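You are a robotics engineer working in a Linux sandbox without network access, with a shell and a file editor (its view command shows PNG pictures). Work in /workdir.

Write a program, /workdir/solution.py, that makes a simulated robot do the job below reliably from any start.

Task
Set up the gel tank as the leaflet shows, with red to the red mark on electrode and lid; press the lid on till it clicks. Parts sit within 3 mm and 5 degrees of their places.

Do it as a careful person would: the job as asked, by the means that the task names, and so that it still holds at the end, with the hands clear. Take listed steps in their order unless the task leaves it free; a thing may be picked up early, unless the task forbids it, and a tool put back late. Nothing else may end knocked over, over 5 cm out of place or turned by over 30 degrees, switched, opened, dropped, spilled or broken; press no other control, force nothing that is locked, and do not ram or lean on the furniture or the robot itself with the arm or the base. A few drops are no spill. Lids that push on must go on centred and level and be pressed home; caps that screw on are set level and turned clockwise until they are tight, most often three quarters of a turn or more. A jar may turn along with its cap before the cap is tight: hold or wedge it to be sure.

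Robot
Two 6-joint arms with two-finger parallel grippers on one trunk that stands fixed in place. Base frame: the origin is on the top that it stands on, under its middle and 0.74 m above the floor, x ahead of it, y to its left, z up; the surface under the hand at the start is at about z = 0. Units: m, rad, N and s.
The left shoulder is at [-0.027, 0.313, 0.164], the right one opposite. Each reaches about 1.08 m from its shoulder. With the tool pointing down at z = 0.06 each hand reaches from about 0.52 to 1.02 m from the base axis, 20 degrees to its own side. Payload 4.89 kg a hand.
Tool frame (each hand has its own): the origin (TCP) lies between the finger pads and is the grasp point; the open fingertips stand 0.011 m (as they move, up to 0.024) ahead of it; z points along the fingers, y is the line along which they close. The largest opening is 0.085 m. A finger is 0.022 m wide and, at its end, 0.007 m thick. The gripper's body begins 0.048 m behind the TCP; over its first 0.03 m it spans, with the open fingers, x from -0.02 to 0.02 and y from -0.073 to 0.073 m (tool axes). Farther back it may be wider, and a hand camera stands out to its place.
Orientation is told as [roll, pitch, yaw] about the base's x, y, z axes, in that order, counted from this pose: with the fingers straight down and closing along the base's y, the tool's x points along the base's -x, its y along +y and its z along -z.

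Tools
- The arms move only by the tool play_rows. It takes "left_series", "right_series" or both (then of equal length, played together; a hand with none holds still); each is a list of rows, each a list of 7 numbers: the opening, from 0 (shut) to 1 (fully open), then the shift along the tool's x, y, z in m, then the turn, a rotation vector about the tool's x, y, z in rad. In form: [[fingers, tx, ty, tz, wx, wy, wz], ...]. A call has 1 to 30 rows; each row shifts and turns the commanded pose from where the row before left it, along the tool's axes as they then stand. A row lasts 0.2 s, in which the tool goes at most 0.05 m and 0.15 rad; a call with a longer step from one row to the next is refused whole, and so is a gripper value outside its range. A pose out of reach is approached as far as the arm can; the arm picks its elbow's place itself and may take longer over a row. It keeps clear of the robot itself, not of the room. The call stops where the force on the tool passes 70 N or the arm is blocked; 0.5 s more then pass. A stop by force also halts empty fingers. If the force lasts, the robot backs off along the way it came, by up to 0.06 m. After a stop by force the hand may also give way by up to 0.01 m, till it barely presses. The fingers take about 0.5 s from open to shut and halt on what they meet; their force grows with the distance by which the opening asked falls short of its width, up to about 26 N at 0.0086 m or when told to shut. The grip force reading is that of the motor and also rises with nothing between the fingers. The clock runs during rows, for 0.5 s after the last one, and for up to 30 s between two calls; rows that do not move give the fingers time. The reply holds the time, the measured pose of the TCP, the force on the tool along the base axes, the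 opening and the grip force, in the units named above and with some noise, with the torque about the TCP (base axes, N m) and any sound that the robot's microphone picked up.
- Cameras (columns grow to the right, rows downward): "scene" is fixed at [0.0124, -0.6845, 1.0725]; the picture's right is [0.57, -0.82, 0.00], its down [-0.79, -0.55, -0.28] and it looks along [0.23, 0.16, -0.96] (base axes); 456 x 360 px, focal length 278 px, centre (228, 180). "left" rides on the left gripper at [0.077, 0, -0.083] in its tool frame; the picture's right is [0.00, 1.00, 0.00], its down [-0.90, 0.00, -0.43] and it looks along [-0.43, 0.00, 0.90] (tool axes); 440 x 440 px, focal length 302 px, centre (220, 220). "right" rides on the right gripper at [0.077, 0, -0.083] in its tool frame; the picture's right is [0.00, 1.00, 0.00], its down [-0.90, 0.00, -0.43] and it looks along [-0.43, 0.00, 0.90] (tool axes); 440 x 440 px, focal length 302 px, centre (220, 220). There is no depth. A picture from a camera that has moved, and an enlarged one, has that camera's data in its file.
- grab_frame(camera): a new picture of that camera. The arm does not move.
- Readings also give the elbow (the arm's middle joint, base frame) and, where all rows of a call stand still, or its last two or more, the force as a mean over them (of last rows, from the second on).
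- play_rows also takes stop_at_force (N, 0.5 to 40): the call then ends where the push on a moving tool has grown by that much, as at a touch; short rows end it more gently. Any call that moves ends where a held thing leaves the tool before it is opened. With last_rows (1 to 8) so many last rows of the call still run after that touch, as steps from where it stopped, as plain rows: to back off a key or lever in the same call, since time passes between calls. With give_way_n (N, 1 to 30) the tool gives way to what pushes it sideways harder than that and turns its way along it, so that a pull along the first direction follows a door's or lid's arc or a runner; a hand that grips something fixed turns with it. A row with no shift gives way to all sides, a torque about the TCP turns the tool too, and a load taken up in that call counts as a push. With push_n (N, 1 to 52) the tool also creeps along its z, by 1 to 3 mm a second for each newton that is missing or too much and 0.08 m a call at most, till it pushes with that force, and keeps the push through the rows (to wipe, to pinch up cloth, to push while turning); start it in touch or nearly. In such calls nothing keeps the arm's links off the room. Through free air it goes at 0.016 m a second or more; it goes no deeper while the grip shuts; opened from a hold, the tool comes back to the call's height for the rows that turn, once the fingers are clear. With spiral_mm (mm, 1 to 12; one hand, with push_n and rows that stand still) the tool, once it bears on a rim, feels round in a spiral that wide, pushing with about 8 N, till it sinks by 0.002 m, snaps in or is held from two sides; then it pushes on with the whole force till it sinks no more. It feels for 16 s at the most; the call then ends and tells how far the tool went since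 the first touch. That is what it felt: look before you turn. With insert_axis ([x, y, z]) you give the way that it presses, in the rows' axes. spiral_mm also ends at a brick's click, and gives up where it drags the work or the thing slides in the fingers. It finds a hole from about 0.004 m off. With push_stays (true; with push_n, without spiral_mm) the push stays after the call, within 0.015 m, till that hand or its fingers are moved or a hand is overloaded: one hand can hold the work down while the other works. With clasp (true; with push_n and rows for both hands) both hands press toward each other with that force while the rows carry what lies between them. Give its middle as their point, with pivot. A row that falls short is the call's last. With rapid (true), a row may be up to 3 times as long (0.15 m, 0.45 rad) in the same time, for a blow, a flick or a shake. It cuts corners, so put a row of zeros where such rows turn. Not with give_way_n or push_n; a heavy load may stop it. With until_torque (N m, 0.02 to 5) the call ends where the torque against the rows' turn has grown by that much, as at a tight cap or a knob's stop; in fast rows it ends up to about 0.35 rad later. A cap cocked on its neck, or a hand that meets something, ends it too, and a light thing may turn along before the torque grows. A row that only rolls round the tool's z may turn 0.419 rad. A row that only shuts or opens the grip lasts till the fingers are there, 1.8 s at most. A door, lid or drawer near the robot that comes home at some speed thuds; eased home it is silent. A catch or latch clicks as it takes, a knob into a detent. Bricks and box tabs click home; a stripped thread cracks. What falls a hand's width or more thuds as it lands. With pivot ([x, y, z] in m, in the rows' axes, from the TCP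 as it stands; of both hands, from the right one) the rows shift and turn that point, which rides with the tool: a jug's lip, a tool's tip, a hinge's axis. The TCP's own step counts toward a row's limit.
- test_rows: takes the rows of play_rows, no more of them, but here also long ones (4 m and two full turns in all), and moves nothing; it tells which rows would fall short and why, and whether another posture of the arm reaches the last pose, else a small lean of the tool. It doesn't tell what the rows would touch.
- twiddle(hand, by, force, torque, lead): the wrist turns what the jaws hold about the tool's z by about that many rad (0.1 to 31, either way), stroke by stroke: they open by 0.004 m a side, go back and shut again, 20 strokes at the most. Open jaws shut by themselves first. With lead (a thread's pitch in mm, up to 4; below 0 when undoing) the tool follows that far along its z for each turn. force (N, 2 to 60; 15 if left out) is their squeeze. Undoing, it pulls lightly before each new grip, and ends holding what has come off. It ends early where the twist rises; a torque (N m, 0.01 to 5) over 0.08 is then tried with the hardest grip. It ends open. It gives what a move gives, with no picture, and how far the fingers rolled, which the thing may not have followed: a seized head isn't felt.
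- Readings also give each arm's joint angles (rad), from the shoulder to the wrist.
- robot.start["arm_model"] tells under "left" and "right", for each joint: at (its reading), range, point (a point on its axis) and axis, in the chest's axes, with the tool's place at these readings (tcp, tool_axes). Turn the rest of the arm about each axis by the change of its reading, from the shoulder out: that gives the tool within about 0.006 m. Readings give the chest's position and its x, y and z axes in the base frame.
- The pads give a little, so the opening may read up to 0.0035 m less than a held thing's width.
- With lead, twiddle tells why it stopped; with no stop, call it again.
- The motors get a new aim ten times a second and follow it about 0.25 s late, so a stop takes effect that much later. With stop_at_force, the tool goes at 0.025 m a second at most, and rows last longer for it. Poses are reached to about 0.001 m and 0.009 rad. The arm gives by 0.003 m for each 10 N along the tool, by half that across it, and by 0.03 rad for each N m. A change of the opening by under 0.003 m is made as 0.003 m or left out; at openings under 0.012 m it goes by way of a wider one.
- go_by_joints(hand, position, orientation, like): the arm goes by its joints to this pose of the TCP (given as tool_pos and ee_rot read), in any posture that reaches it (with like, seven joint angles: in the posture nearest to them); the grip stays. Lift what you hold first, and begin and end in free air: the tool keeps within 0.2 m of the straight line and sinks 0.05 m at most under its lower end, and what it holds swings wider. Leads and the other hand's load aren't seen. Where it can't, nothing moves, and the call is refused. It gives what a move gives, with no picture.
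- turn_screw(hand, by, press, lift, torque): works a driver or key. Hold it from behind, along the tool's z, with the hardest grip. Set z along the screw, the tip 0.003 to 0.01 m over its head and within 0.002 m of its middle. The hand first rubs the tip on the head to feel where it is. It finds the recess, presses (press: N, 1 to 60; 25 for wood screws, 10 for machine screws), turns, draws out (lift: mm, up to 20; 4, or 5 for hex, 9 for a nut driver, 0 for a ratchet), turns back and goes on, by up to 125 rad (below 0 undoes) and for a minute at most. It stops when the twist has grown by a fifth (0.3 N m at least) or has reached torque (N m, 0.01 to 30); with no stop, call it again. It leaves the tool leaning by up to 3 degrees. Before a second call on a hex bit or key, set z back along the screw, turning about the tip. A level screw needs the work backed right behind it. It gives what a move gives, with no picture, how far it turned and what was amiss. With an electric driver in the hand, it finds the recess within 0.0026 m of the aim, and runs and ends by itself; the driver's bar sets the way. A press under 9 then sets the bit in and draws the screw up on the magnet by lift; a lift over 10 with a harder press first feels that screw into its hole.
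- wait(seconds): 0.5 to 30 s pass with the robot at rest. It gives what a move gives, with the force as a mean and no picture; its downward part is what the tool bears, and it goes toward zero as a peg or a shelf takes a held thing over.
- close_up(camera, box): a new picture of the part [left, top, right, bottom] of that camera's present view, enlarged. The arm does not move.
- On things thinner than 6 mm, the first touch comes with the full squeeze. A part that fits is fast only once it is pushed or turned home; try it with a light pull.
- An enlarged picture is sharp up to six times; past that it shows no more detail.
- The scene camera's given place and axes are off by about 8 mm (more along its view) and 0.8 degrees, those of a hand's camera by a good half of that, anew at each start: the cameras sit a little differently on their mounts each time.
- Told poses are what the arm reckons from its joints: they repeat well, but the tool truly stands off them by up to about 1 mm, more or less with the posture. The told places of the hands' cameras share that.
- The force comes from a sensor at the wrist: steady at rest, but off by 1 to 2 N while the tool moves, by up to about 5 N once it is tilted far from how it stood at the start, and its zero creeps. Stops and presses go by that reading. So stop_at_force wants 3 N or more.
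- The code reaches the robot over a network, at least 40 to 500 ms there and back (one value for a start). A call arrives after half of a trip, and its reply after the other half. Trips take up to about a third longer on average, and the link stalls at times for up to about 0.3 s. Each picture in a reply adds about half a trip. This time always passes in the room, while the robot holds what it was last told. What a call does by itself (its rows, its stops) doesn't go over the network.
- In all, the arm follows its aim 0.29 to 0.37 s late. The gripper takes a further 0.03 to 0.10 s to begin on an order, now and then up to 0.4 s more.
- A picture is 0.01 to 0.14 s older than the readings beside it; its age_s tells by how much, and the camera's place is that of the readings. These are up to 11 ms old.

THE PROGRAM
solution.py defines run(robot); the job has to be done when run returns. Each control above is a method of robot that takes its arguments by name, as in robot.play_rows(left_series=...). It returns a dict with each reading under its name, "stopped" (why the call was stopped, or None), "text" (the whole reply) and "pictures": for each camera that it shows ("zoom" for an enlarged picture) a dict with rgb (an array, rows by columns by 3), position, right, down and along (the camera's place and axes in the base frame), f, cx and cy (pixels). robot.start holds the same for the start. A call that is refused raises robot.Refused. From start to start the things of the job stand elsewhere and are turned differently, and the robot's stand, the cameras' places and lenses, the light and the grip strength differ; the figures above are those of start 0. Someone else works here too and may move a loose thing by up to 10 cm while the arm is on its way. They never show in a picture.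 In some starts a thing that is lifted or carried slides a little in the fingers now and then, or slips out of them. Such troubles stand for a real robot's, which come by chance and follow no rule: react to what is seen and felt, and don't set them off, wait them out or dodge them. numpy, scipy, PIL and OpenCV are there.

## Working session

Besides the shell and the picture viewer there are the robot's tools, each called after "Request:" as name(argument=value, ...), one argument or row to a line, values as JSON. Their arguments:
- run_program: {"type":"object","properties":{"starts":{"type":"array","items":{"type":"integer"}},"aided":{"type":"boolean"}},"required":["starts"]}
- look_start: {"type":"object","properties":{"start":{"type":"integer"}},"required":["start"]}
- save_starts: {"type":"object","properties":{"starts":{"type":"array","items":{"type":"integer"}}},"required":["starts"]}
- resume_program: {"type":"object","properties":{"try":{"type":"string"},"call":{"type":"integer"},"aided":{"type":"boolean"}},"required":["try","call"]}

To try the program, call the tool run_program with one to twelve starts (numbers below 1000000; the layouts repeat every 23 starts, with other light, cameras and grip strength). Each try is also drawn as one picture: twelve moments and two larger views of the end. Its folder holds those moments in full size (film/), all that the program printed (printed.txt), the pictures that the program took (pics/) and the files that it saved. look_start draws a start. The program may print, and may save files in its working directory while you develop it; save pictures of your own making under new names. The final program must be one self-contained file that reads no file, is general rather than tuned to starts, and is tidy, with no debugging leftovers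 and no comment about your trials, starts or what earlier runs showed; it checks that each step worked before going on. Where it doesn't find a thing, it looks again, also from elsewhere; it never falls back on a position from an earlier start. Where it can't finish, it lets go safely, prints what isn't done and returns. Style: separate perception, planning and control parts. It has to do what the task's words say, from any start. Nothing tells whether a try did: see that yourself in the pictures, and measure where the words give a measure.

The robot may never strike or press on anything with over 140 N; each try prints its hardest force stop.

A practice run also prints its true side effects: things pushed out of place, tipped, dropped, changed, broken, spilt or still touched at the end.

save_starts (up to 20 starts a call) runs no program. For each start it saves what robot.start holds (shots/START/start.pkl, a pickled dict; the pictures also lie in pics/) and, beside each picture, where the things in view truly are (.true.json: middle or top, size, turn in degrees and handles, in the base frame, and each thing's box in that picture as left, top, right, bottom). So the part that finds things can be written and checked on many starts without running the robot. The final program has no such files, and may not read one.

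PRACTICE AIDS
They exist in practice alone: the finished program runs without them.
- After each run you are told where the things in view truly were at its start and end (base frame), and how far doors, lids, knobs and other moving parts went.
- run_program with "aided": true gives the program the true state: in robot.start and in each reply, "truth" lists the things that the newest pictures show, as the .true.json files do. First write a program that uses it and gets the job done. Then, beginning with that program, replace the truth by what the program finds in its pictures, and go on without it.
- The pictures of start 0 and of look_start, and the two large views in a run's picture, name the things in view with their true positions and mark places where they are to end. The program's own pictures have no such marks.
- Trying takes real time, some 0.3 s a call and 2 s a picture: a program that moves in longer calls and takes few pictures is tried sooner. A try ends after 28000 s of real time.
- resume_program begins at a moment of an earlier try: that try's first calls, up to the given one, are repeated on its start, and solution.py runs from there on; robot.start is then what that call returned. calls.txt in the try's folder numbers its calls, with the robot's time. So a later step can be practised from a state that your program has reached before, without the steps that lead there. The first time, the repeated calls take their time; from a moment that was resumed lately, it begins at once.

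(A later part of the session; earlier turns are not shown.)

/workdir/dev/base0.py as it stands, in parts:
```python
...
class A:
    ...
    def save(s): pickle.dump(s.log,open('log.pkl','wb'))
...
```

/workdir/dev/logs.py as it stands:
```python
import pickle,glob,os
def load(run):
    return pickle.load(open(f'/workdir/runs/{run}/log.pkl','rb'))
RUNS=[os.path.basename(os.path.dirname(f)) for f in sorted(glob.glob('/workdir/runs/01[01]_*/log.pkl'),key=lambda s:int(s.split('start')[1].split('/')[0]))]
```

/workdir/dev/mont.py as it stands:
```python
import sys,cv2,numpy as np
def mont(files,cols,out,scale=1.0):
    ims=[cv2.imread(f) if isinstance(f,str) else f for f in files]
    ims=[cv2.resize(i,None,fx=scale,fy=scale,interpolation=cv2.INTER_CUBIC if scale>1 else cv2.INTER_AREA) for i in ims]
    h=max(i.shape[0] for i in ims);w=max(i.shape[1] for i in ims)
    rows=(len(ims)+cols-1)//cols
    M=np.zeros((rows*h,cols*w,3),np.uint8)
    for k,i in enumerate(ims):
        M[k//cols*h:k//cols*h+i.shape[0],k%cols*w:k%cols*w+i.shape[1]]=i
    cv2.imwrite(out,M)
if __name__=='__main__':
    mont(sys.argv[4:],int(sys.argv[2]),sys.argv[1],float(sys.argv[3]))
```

```bash
cd /workdir && cat src/60_job.py
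```

```text
class Setback(Exception):
    """A step did not go as planned; it can be tried again."""


class Stuck(Exception):
    """The job cannot go on."""


@dataclass
class Hold:
    """A part between the fingers."""
    thing: str
    pinch: Pinch
    part: np.ndarray        # the part in the tool's frame
    origin: np.ndarray      # where it was taken from

    @property
    def load(self):
        spheres = load_beads(SHAPES[self.thing])
        return np.c_[carry(self.part, spheres[:, :3]), spheres[:, 3]]


def disc(middle, radius):
    """Points on and round a spot on the bench."""
    return (middle[0], middle[1], 0.02) + np.array([(0, 0, 0)] + [(x, y, 0) for x, y in circle(0, radius)])


class Job:
    """Looks over the bench and puts the parts into the tank with the nearer hand."""

    ATTEMPTS = 20
    TOUCH = 8.0             # N, for setting a part down
    PRESS = 55.0            # N, the most that the lid is pressed with
    NUDGE = 1.2 * MM        # by which a part that has caught is shifted

    def __init__(self, robot):
        camera = camera_frame(robot.start["pictures"]["scene"])
        self.focus = camera[:3, 3] - camera[:3, 2] * camera[2, 3] / camera[2, 2]
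        names = ("left", "right") if self.focus[1] > 0 else ("right", "left")
        self.hand, self.idle = (Hand(robot, name) for name in names)
        self.scene, self.hold, self.clicked = Scene(), None, False
        self.places, self.homes, self.attempts = self.scene.places, {}, Counter()
        self.planner = Planner(self.hand, self.idle, self.places)

    # -- moving and looking --

    @property
    def load(self):
        return self.hold and self.hold.load

    def guard(self, stopped):
        """Passes on why a call stopped, unless the held part has been lost."""
        if "left the tool" in (stopped or ""):
            self.hand.wait()
        if self.hold and self.hand.gap < 0.0012:
            thing, spot = self.hold.thing, self.hand.pose[:3, 3]
            far = np.linalg.norm((spot - self.hold.origin[:3, 3])[:2]) > 0.05
            self.places[thing] = flat_frame(*spot[:2]) if far else self.hold.origin
            self.hold = None
            raise Setback(f"the {thing} slipped out of the fingers")
        return stopped

    def travel(self, goal):
        """Brings the hand to a tool frame through free air; False if it can't."""
        for _ in range(2):
            path = self.planner.path(goal, self.load)
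            if path is None:
                return False
            stopped = self.guard(self.hand.follow(path))
            if not stopped:
                return True
            if "blocked" in stopped or "force" in stopped:
                break
        return False

    def picture(self, points=None, past_load=False):
        """A picture from where the hand is; with past_load, what it holds is masked out."""
        hand, hold = self.hand, self.hold
        masked = hold and past_load and not SHAPES[hold.thing].clear
        load = [carry(hold.part, SHAPES[hold.thing].hull)] if masked else []
        links = hand.arm.body(hand.posture, hand.gap)
        centres, radii = join(links["foot"], links["shoulder"], links["upper"], self.planner.idle_body())
        return Picture(hand.shoot(points), self.scene.eye, hand.pose, hand.gap, (centres[0], radii), load)

    def look(self, points, distance, taken=(), heading=None, pitch=0.35):
        """A list with a picture of the points, from another side than those taken."""
        if not self.hold:
            self.hand.opening = FULL_OPENING
        heading = yaw_of(self.hand.pose[:3, :3] @ DOWN) if heading is None else heading
        axes, spots = rot(2, heading) @ rot(1, pitch) @ DOWN, [picture.camera[:3, 3] for picture in taken]
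        for tool in self.planner.viewpoints(points, distance, axes, spots, self.load):
            if self.travel(tool):
                return [self.picture(points, past_load=True)]
        return []

    def look_round(self, points, distance, count):
        pictures = []
        for _ in range(count):
            pictures += self.look(points, distance, pictures)
        return pictures

    def outline(self, thing, margin=0.0):
        """Corners of a box round a thing at its known place."""
        return carry(self.places[thing], corners(SHAPES[thing].bounds + [[0], [margin]]))

    def roam(self, middle, reach, count, seen=()):
        """Pictures from high up, each from where most of the bench that is still unseen shows."""
        ticks = np.arange(-0.75, 0.76, 0.05)
        cells = middle + np.array(list(itertools.product(ticks, ticks, [0.02])))
        weights = np.exp(-(np.linalg.norm(cells - middle, axis=1) / reach) ** 4)
        cells, weights, taken = cells[weights > 0.02], weights[weights > 0.02], [picture.tool for picture in seen]
        for _ in range(count):
            if any(self.travel(tool) for tool in self.planner.lookouts(cells, weights, taken)):
                taken.append(self.hand.pose)
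                yield self.picture()

    # -- getting to know the bench --

    def get_ready(self):
        """Lifts both hands over all that stands on the bench, and draws the idle arm in."""
        for hand in (self.hand, self.idle):
            hand.opening = FULL_OPENING
            hand.follow([raised(hand.aim, max(UNSEEN_HEIGHT + 0.09 - hand.aim[2, 3], 0))])
        arm, posture = self.idle.arm, self.idle.posture
        self.idle.follow(arm.tools(np.linspace(posture, arm.drawn_up(posture), 12)[1:]))

    def survey(self):
        """Finds all things of the job."""
        scene, pictures = self.scene, []

        def look_out(middle, count):
            for picture in self.roam(middle, 0.5, count, pictures):
                scene.eye.whites.append(bench_white(picture.rgb))
                pictures.append(picture)

        def seek(thing, middle, radius, check):
            for _ in range(14):
                if scene.find(thing, pictures, middle, radius, leeway=0.08) and check(thing, pictures):
                    return
                self.places.pop(thing, None)
                look_out(middle, 1)
            raise Stuck(f"the {thing} was not found")

        look_out(self.focus, 3)
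        seek("leaflet", self.focus, 0.5, self.check_from_above)
        seek("tank", self.focus, 0.65, self.calibrate)
        scene.confirm("leaflet", pictures, flat(0.004, 0.02))
        for thing in ("plate rack", "comb rack", "lid", "carrier"):
            seek(thing, self.places["tank"][:3, 3] * (1, 1, 0), 0.7, self.check_closely)

    def check_from_above(self, thing, pictures):
        """Makes sure of a large thing with more pictures from high up."""
        middle = self.places.pop(thing)[:3, 3]
        pictures.extend(self.roam(middle, 0.22, 2))
        return self.scene.find(thing, pictures, middle, 0.35)

    def calibrate(self, thing, pictures):
        """Looks at the tank from all sides, near and far, to learn how the camera sits."""
        points, views = self.outline(thing, 0.01), []
        outward = self.places[thing][:3, 3] - self.hand.arm.shoulder
        for turn, pitch, distance in ((-1.9, 0.3, 0.33), (-1.7, 0.0, 0.2), (0.0, 0.2, 0.25),
                                      (1.7, 0.0, 0.2), (1.9, 0.3, 0.33)):
            views += self.look(points, distance, (), np.arctan2(outward[1], outward[0]) + turn, pitch)
        pictures.extend(views)
        return len(views) > 2 and self.scene.calibrate(views)

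    def check_closely(self, thing, pictures):
        """Makes sure of a thing from near by; of a rack, also of what stands in it."""
        views = []
        for _ in range(3):
            views += self.look(self.outline(thing, 0.04), 0.3, views)
            if views and (self.scene.fill_rack(thing, views) if thing in RACKS
                          else self.scene.find(thing, views, self.places[thing][:3, 3], 0.15)):
                return True
        pictures.extend(views)
        return False

    def check_tank(self):
        """Pictures of the tank from two sides; if it has been moved, it is first found again."""
        pictures = self.look_round(self.outline("tank"), 0.26, 2)
        if self.clicked or self.scene.confirm("tank", pictures, flat(0.003, 0.015)):
            return pictures
        if self.hold:
            self.put_back()
            self.search_for("tank")
            raise Setback("the tank was not where it had been")
        self.search_for("tank")
        return self.look_round(self.outline("tank"), 0.26, 2)

    def search_for(self, thing):
        """Looks about a thing's last known place, and then farther off, till it is found."""
        scene, middle = self.scene, self.places[thing][:3, 3] * (1, 1, 0)

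        def found(radius):
            if SHAPES[thing].probes and scene.find(thing, pictures, middle, radius):
                return self.check_closely(thing, [])
            return (thing != "tank" and scene.hunt(thing, pictures, middle, radius)
                    and scene.settle(thing, self.look_round(self.outline(thing, 0.01), 0.22, 3)))

        pictures = self.look(disc(middle, 0.12), 0.34)
        for radius, distance in ((0.12, 0.34), (0.12, 0.3), (0.2, 0.44), (0.2, 0.44)):
            pictures += self.look(disc(middle, radius), distance, pictures)
            if pictures and found(radius + 0.1):
                return
        for picture in self.roam(middle, 0.4, 6):
            pictures.append(picture)
            if found(0.5):
                return
        raise Stuck(f"the {thing} was not found again")

    # -- handling a part --

    def plan(self, thing, aside):
        """How to bring a part to its seat if it is due, or else to a place from which it can be."""
        pose = self.places[thing]
        move = not aside and thing in self.scene.due() and self.planner.move_to_seat(thing, pose)
        if move:
            return move, True
        bare = self.scene.bare(list(self.roam(pose[:3, 3] * (1, 1, 0), 0.3, 2)), pose[:3, 3])
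        move = self.planner.move_to_stopover(thing, pose, self.homes.get(thing, pose), bare)
        if not move:
            self.planner.barred.clear()
            raise Setback(f"the {thing} can't be reached")
        return move, False

    def take(self, thing, move):
        """Checks a part's place from close by, grips it and lifts it."""
        hand, planned = self.hand, self.places[thing]
        hand.opening = move.pinch.opening
        if not self.travel(backed_off(planned @ move.grasp)):
            self.planner.barred.append(planned @ move.grasp)
            raise Setback(f"the way to the {thing} is not free")
        if not self.scene.confirm(thing, [self.picture(self.outline(thing, 0.005))], flat(0.002, 0.03)):
            self.planner.barred.append(planned @ move.grasp)
            raise Setback(f"the {thing} is not where it was")
        tool = self.places[thing] @ move.grasp
        hand.line(backed_off(tool))
        stopped = hand.line(tool, 0.005, stop_at_force=7) or hand.true_up()
        if stopped and apart(hand.pose, tool)[0] > 0.003:
            self.planner.barred.append(tool)
            self.step_back()
            raise Setback(f"the hand did not get down to the {thing}")
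        hand.set_opening(move.pinch.width + 0.004)
        floor = floor_under(thing, self.places[thing], self.places)
        if gap_to_bench(placed(finger_beads(move.pinch.width), tool))[0] < floor + 0.0035:
            self.feel_for_floor()
        hand.set_opening(0.0)
        if abs(hand.gap - move.pinch.width) > 0.002:
            self.let_go(move.pinch)
            raise Setback(f"the fingers missed the {thing}")
        self.hold = Hold(thing, move.pinch, inverse(move.grasp), self.places.pop(thing))
        self.homes.setdefault(thing, self.hold.origin)
        if self.guard(hand.line(raised(hand.aim, LIFT), 0.012)):
            self.planner.barred.append(tool)
            raise Setback(f"the {thing} did not come free")

    def feel_for_floor(self):
        """Sets the fingertips just over what a flat part lies on, so that they get all of its edge."""
        hand = self.hand
        hand.line(raised(hand.aim, -0.006), 0.001, stop_at_force=4)
        hand.line(raised(hand.pose, 0.0008))

    def step_back(self):
        """Draws the hand back along its fingers."""
        goal = backed_off(self.hand.aim)
        for _ in range(2):
            if not self.hand.line(goal, 0.012):
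                break

    def let_go(self, pinch):
        hand = self.hand
        hand.line(hand.pose)
        hand.set_opening(pinch.opening)
        self.hold = None
        self.step_back()

    def hover(self, goal):
        """Carries the held part to over a goal, and measures how it now sits in the fingers."""
        hand, hold = self.hand, self.hold
        if not self.travel(raised(goal @ inverse(hold.part), self.planner.headroom(hold.thing, goal))):
            self.planner.barred.append(goal @ inverse(hold.part))
            raise Setback(f"the {hold.thing} can't be brought over its place")
        guess = hand.pose @ hold.part
        pictures = [self.picture()]
        if SHAPES[hold.thing].small:
            pictures.append(self.picture(carry(guess, SHAPES[hold.thing].hull)))
        sighting = self.scene.in_hand(hold.thing, hold.pinch, guess, pictures)
        self.guard(hand.wait())
        if sighting.support < 0.45:
            raise Setback(f"the {hold.thing} does not sit in the fingers as it should")
        hold.part = inverse(pictures[0].tool) @ sighting.pose
        return pictures[0]

    def lower(self, goal):
        """Lowers the held part onto a goal till it touches; gives how far over it that is."""
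        hand, hold = self.hand, self.hold
        tool = goal @ inverse(hold.part)
        self.guard(hand.line(raised(tool, hand.aim[2, 3] - tool[2, 3])) or hand.true_up())
        self.guard(hand.line(raised(tool, -0.010), 0.0025, stop_at_force=self.TOUCH))
        return hand.pose[2, 3] - tool[2, 3]

    def over_tank(self, seat):
        """Hovers over a seat, given in the tank's frame, and measures the tank; gives the seat."""
        for leeway in (0.0, 0.2, 0.3):
            picture = self.hover(self.places["tank"] @ seat)
            sighting = self.scene.tank_below(self.hold.thing, picture.tool @ self.hold.part, picture)
            if self.scene.accept("tank", sighting, leeway):
                return self.places["tank"] @ seat
            self.check_tank()
        raise Setback("the tank does not show under the hand")

    def nudges(self, height):
        """Level shifts for a part that has caught: high up it does so with an edge, low down with a face."""
        closing = unit(self.hand.aim[:3, 1] * (1, 1, 0))
        ways = np.cross(closing, (0, 0, -1)), closing
        return [sign * self.NUDGE * way for way in (ways if height > 0.012 else ways[::-1]) for sign in (1, -1)]

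    def insert(self, move):
        """Sets the held part into its seat; where it catches, tries round the spot at which it went deepest."""
        hand, hold = self.hand, self.hold
        seat = inverse(self.places["tank"]) @ move.goal
        shifts, least, count = [np.zeros(3)], np.inf, 0
        while shifts:
            shift, count = shifts.pop(0), count + 1
            if count == 4:
                self.check_tank()
            goal = self.over_tank(seat)
            above, hand.sounds = hand.aim, ""
            height = self.lower(frame(shift) @ goal)
            if hold.thing == "lid":
                home = self.clicked = self.press() if -0.005 < height < 0.008 else "snap" in hand.sounds
            else:
                home = -0.008 < height < max(0.005, move.drop + 0.002)
            if home:
                self.places[hold.thing] = goal
                self.let_go(hold.pinch)
                return
            self.guard(hand.line(raised(hand.aim, above[2, 3] - hand.aim[2, 3]), 0.012))
            if height < least - 0.005:
                shifts, least = [shift] + [shift + nudge for nudge in self.nudges(height)], height
        raise Setback(f"the {hold.thing} does not go into its seat")

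    def press(self):
        """Presses down on the lid, a little harder each time; True once it has clicked."""
        hand = self.hand
        for _ in range(30):
            if "snap" in hand.sounds or hand.force[2] > self.PRESS or hand.line(raised(hand.aim, -0.0015)):
                break
        return "snap" in hand.sounds

    def set_down(self, goal):
        """Puts the held part down outside the tank."""
        hold = self.hold
        self.hover(goal)
        if self.lower(goal) < -0.008:
            self.guard(self.hand.line(raised(self.hand.aim, LIFT), 0.012))
            raise Setback(f"nothing bears the {hold.thing} there")
        self.places[hold.thing] = goal
        self.let_go(hold.pinch)

    def put_back(self):
        """Brings a part that is still held back to where it came from."""
        hold = self.hold
        if hold:
            try:
                self.travel(raised(hold.origin @ inverse(hold.part), LIFT))
                self.guard(self.hand.line(raised(self.hand.aim, -self.hand.aim[2, 3]), 0.004, stop_at_force=self.TOUCH))
            except Setback:
                return
            self.places[hold.thing] = self.hand.pose @ hold.part
            self.let_go(hold.pinch)

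    def shift(self, thing, aside=False):
        """Moves a part once, and sees where it then is."""
        scene = self.scene
        self.attempts[thing] += 1
        if self.attempts[thing] > self.ATTEMPTS:
            raise Stuck(f"the {thing} could not be put in")
        try:
            move, direct = self.plan(thing, aside)
            self.take(thing, move)
            if direct:
                self.insert(move)
            else:
                self.set_down(move.goal)
            if not (self.clicked or scene.confirm(thing, [self.picture(self.outline(thing, 0.01))],
                                                  (0.0008, 0.0008, 0.003, 0.02, 0.02, 0.02))):
                raise Setback(f"the {thing} is not where it was put")
        except Setback as setback:
            print(f"Looking again: {setback}.")
            self.put_back()
            self.search_for(thing)
        if self.clicked if thing == "lid" else scene.sits(thing):
            scene.seated.append(thing)

    def advance(self, thing):
        """Brings a part on its way; first clears what blocks it, undoing steps from the last on."""
        while other := self.planner.blocker(thing):
            if other in self.scene.seated:
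                self.shift(self.scene.seated.pop(), aside=True)
            else:
                self.shift(other)
        self.shift(thing)

    def inspect(self, things):
        """Looks the tank over from two sides; parts that do not sit right count as loose again."""
        scene, pictures = self.scene, self.check_tank()
        for thing in things:
            if not (scene.confirm(thing, pictures, loose(0.0015, 0.02)) and scene.sits(thing)):
                self.search_for(thing)
                if not scene.sits(thing):
                    scene.seated.remove(thing)
        return all(thing in scene.seated for thing in things)

    def do(self):
        """Goes through the leaflet's steps; the lid goes on once all else is seen to sit."""
        scene = self.scene
        self.get_ready()
        self.survey()
        while scene.due() != ["lid"] or not self.inspect(list(scene.seated)):
            self.advance(scene.due()[0])
        while scene.due():
            self.shift("lid")
        self.inspect(["lid"])

    def withdraw(self):
        """Puts down what is still held, and takes the hand clear of the work."""
        self.put_back()
        if "tank" in self.places:
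            self.look(self.outline("tank"), 0.3)


def run(robot):
    job = Job(robot)
    try:
        job.do()
    except (Stuck, Setback, robot.Refused) as reason:
        print(f"Stopped: {reason}.")
    job.withdraw()
    left = [thing for thing in SEATS if thing not in job.scene.seated]
    print(f"Not done: {', '.join(left)}." if left else "The gel tank is set up and its lid has clicked.")
```

```bash
cd /workdir && cat src/30_perception.py
```

```text
# ---------------------------------------------------------------------------
# Perception
# ---------------------------------------------------------------------------

HUES = {"red": (-2, 11), "orange": (21, 10), "yellow": (46, 13), "green": (143, 24),
        "blue": (214, 14), "purple": (273, 24)}          # middle and half width, in degrees
CONTRASTS = {"light": 0.10, "dark": 0.35, "warm": 0.025}  # a clear step; 0.5 for the hues
GIVE = 0.3 * MM         # by how much a true edge may be off its model


def camera_frame(shot):
    return frame(shot["position"], np.c_[shot["right"], shot["down"], shot["along"]])


def bench_white(rgb):
    """The colour of the bare bench: that of the picture's smooth and brighter parts."""
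    image = cv2.GaussianBlur(rgb.astype(np.float32), (0, 0), 2)
    light = np.log(image.mean(axis=2) + 5)
    busy = cv2.GaussianBlur(np.abs(light - cv2.GaussianBlur(light, (0, 0), 4)), (0, 0), 6)
    return np.median(image[(busy <= np.percentile(busy, 50)) & (light >= np.percentile(light, 35))], axis=0)


def finger_hulls(gap):
    """Corners of convex pieces that cover the fingers, in the tool's frame."""
    half, tip, hulls = gap / 2 / MM, finger_reach(gap) / MM, [corners(block(20, 40, (-80, -54)))]
    for s in SIDES:
        knuckle = corners(block(14, (s * (half + 2), s * (half + 21)), (tip - 56, tip - 38)))
        hulls += [corners(block(11, (s * half, s * (half + 7)), (tip - 38, tip - 1))),
                  np.vstack([knuckle, corners(block(12, (s * (half + 2), s * (half + 14)), (tip - 36, tip - 15)))]),
                  np.vstack([knuckle, corners(block(19, (s * 10, s * 68), (-80, -58)))])]
    return hulls


def sample(image, pixels):
    """The image at these pixels (rows by columns by 2); NaN outside it."""
    return cv2.remap(image, pixels.astype(np.float32), None, cv2.INTER_LINEAR, borderValue=(np.nan,) * 4)


def first_hit(boxes, eye, rays, inset=0.4 * MM):
    """After how many of its lengths each ray from the eye enters one of the boxes."""
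    boxes, rays = np.array(boxes), rays[:, None] + 1e-9
    middle = (boxes[:, 0] - eye) / rays
    half = np.maximum(boxes[:, 1] - inset, 0) / np.abs(rays)
    enter, leave = (middle - half).max(axis=2), (middle + half).min(axis=2)
    return np.where((enter < leave) & (leave > 0), enter, np.inf).min(axis=1)


def hidden_by(boxes, eye, points):
    return first_hit(boxes, eye, points - eye) < 1


class Eye:
    """What is learnt about a camera: its white, and how it truly sits on its mount."""

    def __init__(self):
        self.whites, self.mount = [], np.eye(4)
        self.slack = 0.010      # how far off the mount may still be

    @property
    def white(self):
        return np.median(self.whites, axis=0).astype(np.float32)


class Picture:
    """A hand camera's picture, with the pose of the hand, its load and the robot's body at that time."""

    def __init__(self, shot, eye, tool, gap, body, load=()):
        self.rgb, self.focal, self.eye = shot["rgb"], shot["f"], eye
        self.centre = np.array([shot["cx"], shot["cy"]]) - 0.5
        self.told = camera_frame(shot)
        self.tool, self.gap, self.body, self.load = tool, gap, body, load
        self.channels = {}

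    @property
    def camera(self):
        return self.told @ self.eye.mount

    def project(self, points, mount=None):
        """Pixels and depths of points given in the base frame."""
        local = carry(inverse(self.camera if mount is None else self.told @ mount), points)
        depth = np.maximum(local[..., 2], 0.01)
        return self.centre + self.focal * local[..., :2] / depth[..., None], depth

    @cached_property
    def rays(self):
        """The way that each pixel looks, in the camera's frame and 1 m long along its axis."""
        pixels = np.dstack(np.indices(self.rgb.shape[:2])[::-1])
        return np.dstack([(pixels - self.centre) / self.focal, np.ones(self.rgb.shape[:2])]).astype(np.float32)

    def cover(self, hulls):
        """Mask of the pixels that convex pieces take up."""
        mask = np.zeros(self.rgb.shape[:2], np.uint8)
        for hull in hulls:
            pixels, depth = self.project(hull)
            if depth.max() > 0.03:
                cv2.fillConvexPoly(mask, cv2.convexHull(pixels.clip(-2e4, 2e4).round().astype(np.int32)), 1)
        return mask

    @cached_property
    def blind(self):
        """Mask of the pixels that show the robot itself or its load."""
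        mask = self.cover([carry(self.tool, hull) for hull in [*finger_hulls(self.gap), *self.load]])
        size = 2 * int(self.eye.slack * self.focal / 0.12) + 1
        mask = cv2.dilate(mask, cv2.getStructuringElement(cv2.MORPH_ELLIPSE, (size, size)))
        centres, radii = carry(inverse(self.camera), self.body[0]), self.body[1]
        distances = np.linalg.norm(centres, axis=1)
        limits = np.sqrt(np.maximum(distances ** 2 - radii ** 2, 1e-6))
        return (mask > 0) | (unit(self.rays) @ centres.T.astype(np.float32) > limits).any(axis=2)

    def channel(self, name):
        """A map of brightness or of one colour; NaN where the robot is in the way."""
        if name not in self.channels:
            blur = 1.5 if name == "warm" else 0.7
            image = cv2.GaussianBlur(self.rgb.astype(np.float32), (0, 0), blur) / self.eye.white
            if name in HUES:
                hue, saturation, value = cv2.split(cv2.cvtColor(image, cv2.COLOR_RGB2HSV))
                middle, half = HUES[name]
                window = np.clip((half - np.abs((hue - middle + 180) % 360 - 180)) / 6 + 0.5, 0, 1)
                strength = saturation * value / (value + 0.06) * (1.8 if name == "blue" else 1.0)
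                result = window * np.clip((strength - 0.18) / 0.22, 0, 1)
            elif name == "black":
                result = np.clip((0.5 - image.max(axis=2)) / 0.15, 0, 1)
            elif name == "warm":
                result = np.clip((image[..., 0] - image[..., 2]) / (image.sum(axis=2) + 0.3), -0.02, 0.08)
            elif name == "colour":
                result = image
            else:
                result = np.log(image.mean(axis=2) + 0.08) * (-1 if name == "dark" else 1)
            result[self.blind] = np.nan
            self.channels[name] = result.astype(np.float32)
        return self.channels[name]

    @cached_property
    def grain(self):
        """Size of the chance steps in brightness from one pixel to the next."""
        return np.nanmedian(np.abs(np.diff(self.channel("colour"), axis=1)))

    def depths(self, things):
        """How far along the view the nearest of the things lies at each pixel, 9 m at most."""
        depths = np.full(self.rgb.shape[:2], 9.0, np.float32)
        for thing, pose in things.items():
            shape, camera = SHAPES[thing], inverse(pose) @ self.camera
            if shape.hides:
                mask = self.cover([carry(pose, shape.hull)]) > 0
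                hits = first_hit(shape.solids, camera[:3, 3], self.rays[mask] @ camera[:3, :3].T)
                depths[mask] = np.minimum(depths[mask], hits)
        return depths

    def open_to(self, points, others):
        """Which points are in the picture and hidden neither by the robot nor by other things."""
        pixels, depth = self.project(points)
        seen = np.isfinite(sample(self.channel("light"), pixels[None])[0]) & (depth > 0.03)
        for thing, pose in others.items():
            if seen.any() and SHAPES[thing].hides:
                local = inverse(pose)
                seen[seen] = ~hidden_by(SHAPES[thing].solids, carry(local, self.camera[:3, 3]),
                                        carry(local, points[seen]))
        return seen


@dataclass
class Outline:
    """A thing's edge points in one picture, and the steps in brightness found beside them."""
    points: np.ndarray      # in the thing's frame
    pixels: np.ndarray
    normals: np.ndarray
    moves: np.ndarray       # pixels along the normal for each m that the point moves
    blur: np.ndarray        # pixels by which a true edge may be off
    steps: np.ndarray       # pixels along the normal to the likeliest steps
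    weights: np.ndarray


def steps_beside(picture, pixels, normals, channels, reach):
    """Offsets and weights of the five best steps along each normal at which its channel falls."""
    offsets = np.arange(-reach - 3, reach + 4)
    grid = pixels[:, None] + offsets[:, None] * normals[:, None]
    sideways = 1.5 * normals[:, None, ::-1] * (1, -1)

    def profiles(channel, rows):
        return sum(sample(picture.channel(channel), grid[rows] + k * sideways[rows]) for k in (-1, 0, 1)) / 3

    colours = profiles("colour", slice(None))
    slopes = np.sqrt(((colours[:, 1:-3] - colours[:, 3:-1]) ** 2).mean(axis=2))
    before, here, after = slopes[:, :-2], slopes[:, 1:-1], slopes[:, 2:]
    strength = here / (0.025 * (colours[:, 3:-3].mean(axis=2) + 0.08) + 2.5 * picture.grain)
    weights = np.where((here > before) & (here >= after), strength ** 3 / (1 + strength ** 3), 0)
    for name in set(CHANNELS[index] for index in channels) - {"any"}:
        rows = channels == CHANNELS.index(name)
        profile = profiles(name, rows)
        fall = np.nan_to_num(profile[:, :-6] - profile[:, 6:]) / CONTRASTS.get(name, 0.5)
        weights[rows] *= np.clip(2 * fall, 0, 1)
    places = offsets[3:-3] + np.where(weights > 0, (after - before) / (4 * here - 2 * (before + after) + 1e-9), 0)
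    best = np.argsort(-weights * (1 + 0.01 * np.nan_to_num(strength)), axis=1)[:, :5]
    return np.take_along_axis(places, best, axis=1), np.take_along_axis(weights, best, axis=1)


def trace(picture, shape, pose, others, reach, give=GIVE):
    """Looks for the edges of a thing within reach (m) of where the pose has them; None if unseen."""
    eye = carry(inverse(pose), picture.camera[:3, 3])
    points, first, second = shape.edges[:, :3], shape.edges[:, 3:6], shape.edges[:, 6:9]
    view = unit(eye - points)
    facing = np.array([(first * view).sum(axis=1), (second * view).sum(axis=1)])
    across = np.cross(view, unit(np.cross(first, second)))
    rim = facing.min(axis=0) < 0.02
    channels = np.where(rim, shape.edges[:, 9], shape.edges[:, 10]).astype(int)
    keep = (facing.max(axis=0) > 0.08) & (channels > 0) & (np.linalg.norm(across, axis=1) > 0.35)
    keep[keep] = ~hidden_by(shape.solids, eye, points[keep])
    keep[keep] = picture.open_to(carry(pose, points[keep]), others) if keep.any() else []
    if keep.sum() < 6:
        return None
    across = unit(across * np.sign((across * (first + second)).sum(axis=1))[:, None])
    points = points + shape.edges[:, 11:] * np.where(rim[:, None], across - first - second, -0.3 * (first + second))
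    across = across[keep] @ pose[:3, :3].T
    channels = channels[keep]
    spots = carry(pose, points[keep])
    pixels, depth = picture.project(spots)
    tangents = unit(picture.project(spots + MM * np.cross(first, second)[keep] @ pose[:3, :3].T)[0] - pixels)
    normals = tangents[:, ::-1] * (1, -1)
    outward = ((picture.project(spots + MM * across)[0] - pixels) * normals).sum(axis=1) / MM
    normals *= np.sign(outward)[:, None]
    reach = int(np.clip(reach * picture.focal / np.median(depth), 2, 70))
    return Outline(points[keep], pixels, normals, across * np.abs(outward)[:, None],
                   np.hypot(0.6, give * outward), *steps_beside(picture, pixels, normals, channels, reach))


def agreement(misses, weights, width):
    """Weight and miss of the step that suits each edge point best."""
    votes = weights * np.exp(-0.5 * (misses / width[:, None]) ** 2)
    best = votes.argmax(axis=-1)[..., None]
    return np.take_along_axis(votes, best, -1)[..., 0], np.take_along_axis(misses, best, -1)[..., 0]


@dataclass
class Sighting:
    pose: np.ndarray
    support: float = 0.0    # share of the edge points in view that the pictures bear out
    count: int = 0          # number of those points
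    outlines: list = ()


def fit(thing, guess, pictures, spread, others, axes=np.eye(3), give=GIVE):
    """Fits a thing's edges to pictures; spread is the guess's doubt along and about the axes."""
    shape, spread = SHAPES[thing], np.array(spread, float)
    hub = frame(carry(guess, shape.bounds[0]), axes)
    radius = np.linalg.norm(shape.bounds[1])
    reach = 2.5 * np.hypot(spread[:3].max(), 0.7 * radius * spread[3:].max())
    random = np.random.default_rng(0)
    twist, pose = np.zeros(6), guess
    for stage in range(3):
        within = (reach, 0.002 + 3 * give, 0.0006 + 3 * give)[stage]
        outlines = [trace(picture, shape, pose, others, within, give) for picture in pictures]
        found = [outline for outline in outlines if outline]
        if not found:
            return Sighting(guess)
        points, moves, blur, steps, weights = (np.concatenate([getattr(o, key) for o in found])
                                               for key in ("points", "moves", "blur", "steps", "weights"))
        arms, moves = carry(inverse(hub) @ pose, points), moves @ axes
        slope = np.c_[moves, np.cross(arms, moves)] * spread
        doubt = np.linalg.norm(slope, axis=1)
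        start = twist / spread
        trial = start + np.r_[np.zeros((1, 6)), 1.2 * random.normal(size=(0 if stage else 48, 6))]
        share = min(0.25, 40 / len(points))     # points on one edge tell much the same
        for loose in (0.5, 0.35, 0.25, 0.15, 0.1, 0.05, 0.02, 0, 0) if stage == 0 else (0, 0, 0, 0):
            width = np.hypot(1.5 * blur, loose * doubt)
            votes, misses = agreement(steps - ((trial - start) @ slope.T)[..., None], weights, width)
            pull = share * votes / width ** 2 * 2.25
            trial += np.linalg.solve((pull[:, None] * slope.T) @ slope + np.eye(6),
                                     ((pull * misses) @ slope - trial)[..., None])[..., 0]
        best = np.argmax(share * 2.25 * votes.sum(axis=1) - 0.5 * (trial ** 2).sum(axis=1))
        twist = trial[best] * spread
        pose = hub @ twist_frame(twist) @ inverse(hub) @ guess
    return Sighting(pose, float(votes[best].mean()), len(points), outlines)


def fit_near_or_far(thing, guess, pictures, spreads, others, axes=np.eye(3), lead=0.07):
    """Fits with the first of several doubts, unless another suits the pictures better by the lead."""
    near, *rest = (fit(thing, guess, pictures, spread, others, axes) for spread in spreads)
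    far = max(rest, key=lambda sighting: sighting.support)
    return far if far.support > near.support + lead else near


def flat(shift, turn):
    """The doubt about a thing that stands level."""
    return shift, shift, 0.3 * MM, 0.001, 0.001, turn


def loose(shift, turn):
    return (shift,) * 3 + (turn,) * 3


def calibrate(eye, tank, pictures, others):
    """Finds how the camera sits on its mount, and the tank's place, from several sides."""
    state = np.zeros(10)
    scale = np.array([0.006] * 3 + [0.012] * 3 + [0.02, 0.02, 0.0007, 0.1])

    def unpack(values):
        return twist_frame(values[:6]), tank @ flat_frame(values[6], values[7], values[9], values[8])

    def residuals(scaled, matches):
        mount, pose = unpack(scaled * scale)
        return np.concatenate([3 * scaled] + [
            weight * ((picture.project(carry(pose, points), mount)[0] - targets) * normals).sum(axis=1)
            for picture, points, targets, normals, weight in matches])

    for spread in ((0.009, 0.009, 0.006, 0.02, 0.02, 0.04), loose(0.003, 0.01), loose(0.001, 0.004)):
        eye.mount, pose = unpack(state)
        matches = []
        for picture in pictures:
            sighting = fit("tank", pose, [picture], spread, others)
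            if sighting.support > 0.4:
                outline = sighting.outlines[0]
                votes, misses = agreement(outline.steps, outline.weights, 2 * outline.blur)
                matches.append((picture, outline.points, outline.pixels + misses[:, None] * outline.normals,
                                outline.normals, np.sqrt(votes) / outline.blur))
        state = scale * least_squares(residuals, state / scale, args=(matches,), loss="soft_l1", f_scale=2).x
    eye.mount, pose = unpack(state)
    return fit("tank", pose, pictures, flat(0.5 * MM, 0.003), others)


class Bench:
    """The bench as seen from above, put together from pictures, in square cells."""

    def __init__(self, pictures, middle, radius, cell, others):
        self.pictures, self.cell, self.maps = pictures, cell, {}
        ticks = np.arange(-radius, radius + cell, cell)
        self.grid = np.dstack(np.meshgrid(middle[0] + ticks, middle[1] + ticks, indexing="ij"))
        hulls = [carry(pose, SHAPES[thing].hull) for thing, pose in others.items()]
        self.masks = [picture.cover(hulls) for picture in pictures]

    def map(self, channel, height):
        if (channel, height) not in self.maps:
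            points = np.dstack([self.grid, np.full(self.grid.shape[:2], height)])
            total, weight = 0, 0
            for picture, mask in zip(self.pictures, self.masks):
                pixels, depth = picture.project(points)
                image = np.where(mask, np.nan, picture.channel(channel))
                size = self.cell * picture.focal / max(picture.camera[2, 3], 0.1)
                values = sample(cv2.GaussianBlur(image, (0, 0), 0.3 * size), pixels)
                steep = unit(picture.camera[:3, 3] - points)[..., 2].clip(0) ** 10 / depth ** 2
                known = np.isfinite(values) & (depth > 0.03)
                total, weight = total + np.where(known, values * steep, 0), weight + known * steep
            self.maps[channel, height] = (total / np.where(weight > 0, weight, np.nan)).astype(np.float32)
        return self.maps[channel, height]

    def search(self, thing, count):
        """The likeliest places of a thing that stands upright, as (score, pose)."""
        shape, size = SHAPES[thing], len(self.grid)
        spots = np.array([(inside, outside) for _, inside, outside in shape.probes]) * MM
        extent = np.linalg.norm(spots[..., :2], axis=-1).max()
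        pad = int(extent / self.cell) + 2
        padded = cache(lambda channel, height: np.pad(self.map(channel, height), pad, constant_values=np.nan)
                       / np.float32(CONTRASTS.get(channel, 0.5)))
        best, heading = np.full((size, size), -np.inf, np.float32), np.zeros((size, size))
        for yaw in np.arange(0, np.pi * (1 if shape.twins else 2), 1.5 * self.cell / extent):
            cells = pad + np.round(spots @ rot(2, yaw).T / self.cell).astype(int)
            score = np.zeros((size, size), np.float32)
            for (channel, *_), spot, cell in zip(shape.probes, spots, cells):
                inside, outside = (padded(channel, round(z, 4))[i:i + size, j:j + size]
                                   for z, (i, j, _) in zip(spot[:, 2], cell))
                score += cv2.patchNaNs(np.clip(inside - outside, -1, 1), 0)
            heading[score > best] = yaw
            best = np.maximum(best, score)
        found = []
        for _ in range(count):
            i, j = np.unravel_index(best.argmax(), best.shape)
            found.append((best[i, j], flat_frame(*self.grid[i, j], heading[i, j])))
            best[np.linalg.norm(self.grid - self.grid[i, j], axis=2) < 0.25 * extent] = -np.inf
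        return found
```

View /workdir/runs/023_start1008/film.png

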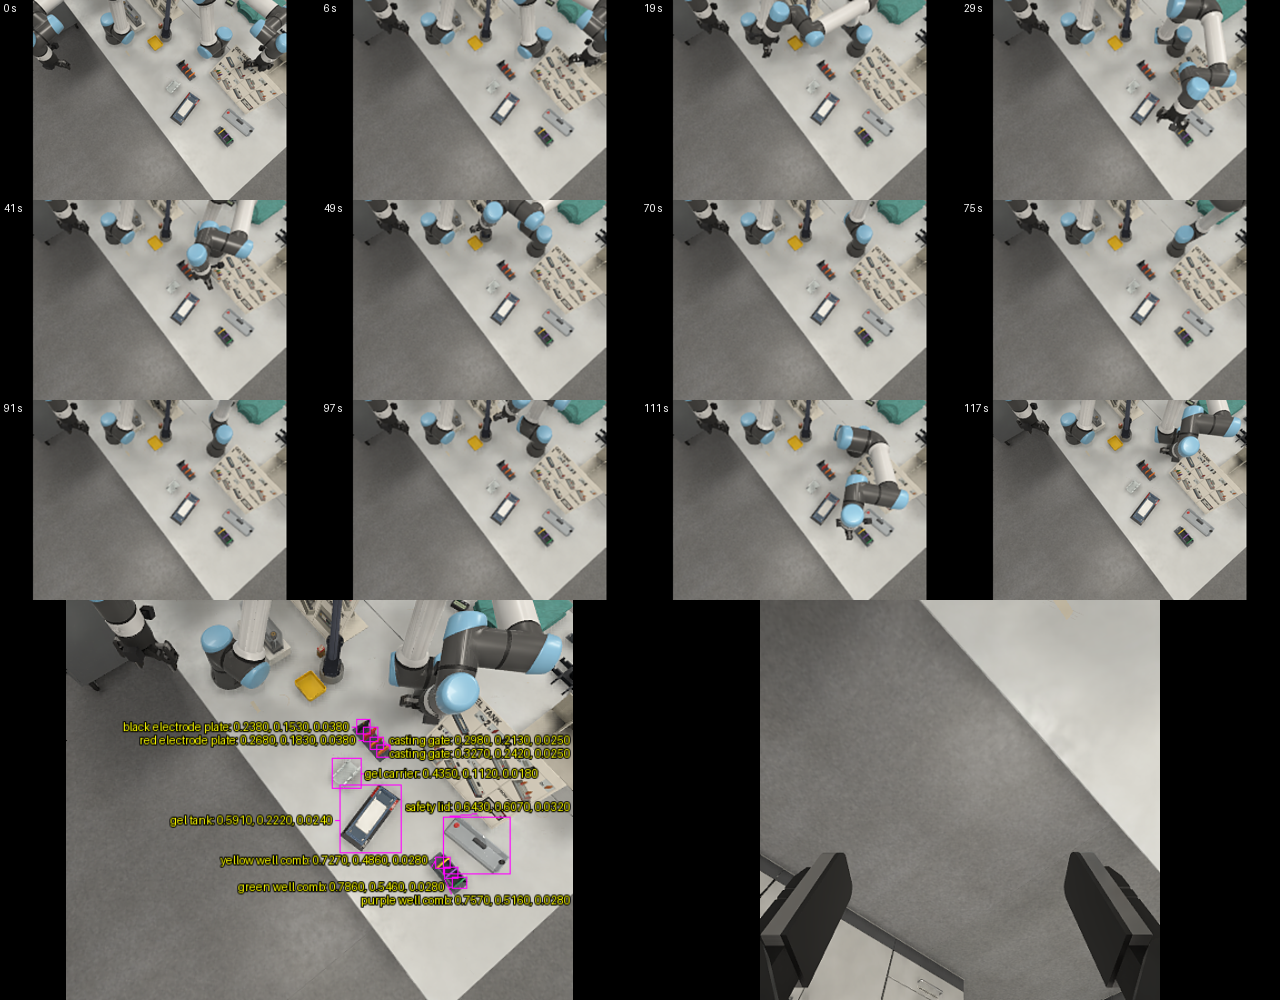

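```bash
cd /workdir && cat dev/env.py && cat dev/show.py && cat dev/build.sh && python3 - <<'E'
from PIL import Image
import glob
fs=sorted(glob.glob('runs/023_start1008/pics/*_left.png'))[1:]
W=300
m=Image.new('RGB',(W*6,W*3))
for i,f in enumerate(fs):
    m.paste(Image.open(f).resize((W,W)),((i%6)*W,(i//6)*W))
m.save('dev/m.png')
E
```

```text
import sys,time,pickle,glob;sys.path.insert(0,'/workdir/dev')
from logs import *
from mont import mont
for f in sorted(glob.glob('/workdir/src/*.py')):
    if int(f.split('/')[-1][:2])<=UPTO: exec(compile(open(f).read(),f,'exec'))
np.set_printoptions(precision=2,suppress=True,linewidth=220)
NAMES={'gel tank':'tank','gel carrier':'carrier','black electrode plate':'black electrode','red electrode plate':'red electrode','purple well comb':'purple comb','yellow well comb':'yellow comb','green well comb':'green comb','safety lid':'lid','gel tank leaflet':'leaflet'}
ST0=pickle.load(open('/workdir/shots/0/start.pkl','rb'));ARMS={h:Arm(h,ST0) for h in('left','right')}
def toolof(r,h): return frame(r[h+'_tool_pos'],Rotation.from_euler('xyz',r[h+'_ee_rot']).as_matrix()@DOWN)
def picture(e,eye):
    r=e['readings'];h=e['cam'];o='left' if h=='right' else 'right'
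    b=ARMS[h].body(np.delete(r[h+'_joint angles'],2),.085);c=ARMS[o].body(np.delete(r[o+'_joint angles'],2),.085)
    B=join(b['foot'],b['upper'],*c.values())
    return Picture(e['pic'],eye,toolof(r,h),r[h+'_finger_gap'],(B[0][0],B[1]))
def draw(p,things,outl=None,scale=1):
    im=p.rgb[...,::-1].copy();im[p.blind]=im[p.blind]//2+np.uint8([60,0,0])
    im=cv2.resize(im,None,fx=scale,fy=scale,interpolation=cv2.INTER_CUBIC)
    for t,pose in things.items():
        o=trace(p,SHAPES[t],pose,{k:v for k,v in things.items() if k!=t},.001)
        if o is None: continue
        v,m=agreement(o.steps,o.weights,1.5*o.blur)
        for q,w in zip(o.pixels,v):
            cv2.circle(im,tuple((((q+.5)*scale-.5)*16).round().astype(int)),12,(0,255,0) if w>.5 else (0,255,255) if w>.2 else (0,0,255),-1,cv2.LINE_AA,4)
    return im
def err(a,b,sym=False):
    d=inverse(b)@a;y=np.degrees(yaw_of(d))
    if sym: y=(y+90)%180-90
    return np.r_[d[:3,3]*1e3,y]
def pic(e):
    eye=Eye();eye.whites,eye.mount,eye.slack=e['whites'],e['mount'],e['slack'];T=e['told']
    shot=dict(rgb=cv2.imdecode(e['jpg'],1),f=e['focal'],cx=e['centre'][0]+.5,cy=e['centre'][1]+.5,position=T[:3,3],right=T[:3,0],down=T[:3,1],along=T[:3,2])
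    return Picture(shot,eye,e['tool'],e['gap'],e['body'],e.get('load',()))
def scene_of(e):
    s=Scene();s.eye=pic(e).eye;s.places.update(e['places']);s.seated=list(e['seated']);return s
UPTO=60;exec(open('/workdir/dev/env.py').read())
L=load(sys.argv[1]);ims=[]
for i in eval(sys.argv[2]):
    e=L[i];p=pic(e);T=dict(L[min(i+1,len(L)-1)]['places'])
    if e['hold']: T[e['hold'][0]]=e['tool']@e['hold'][1]
    im=draw(p,T if len(sys.argv)<6 else {},scale=440/p.rgb.shape[0]*float(sys.argv[4]) if len(sys.argv)>4 else 440/p.rgb.shape[0])
    cv2.putText(im,f"{i} {e['tag']}",(3,14),0,0.45,(0,0,255),1);ims.append(im)
mont(ims,int(sys.argv[3]) if len(sys.argv)>3 else 4,'/workdir/dev/m.png')
#!/bin/bash
# usage: build.sh            -> final program
#        build.sh dev [expr] -> with logging wrapper; expr(r) gives the parts to drop on purpose
cd /workdir; cat src/*.py > solution.py
if [ "$1" = dev ]; then cat dev/wrap.py >> solution.py; echo "CHOOSE = lambda r: ${2:-[]}" >> solution.py; fi
python3 -c "exec(open('solution.py').read())" && wc -l solution.py
```

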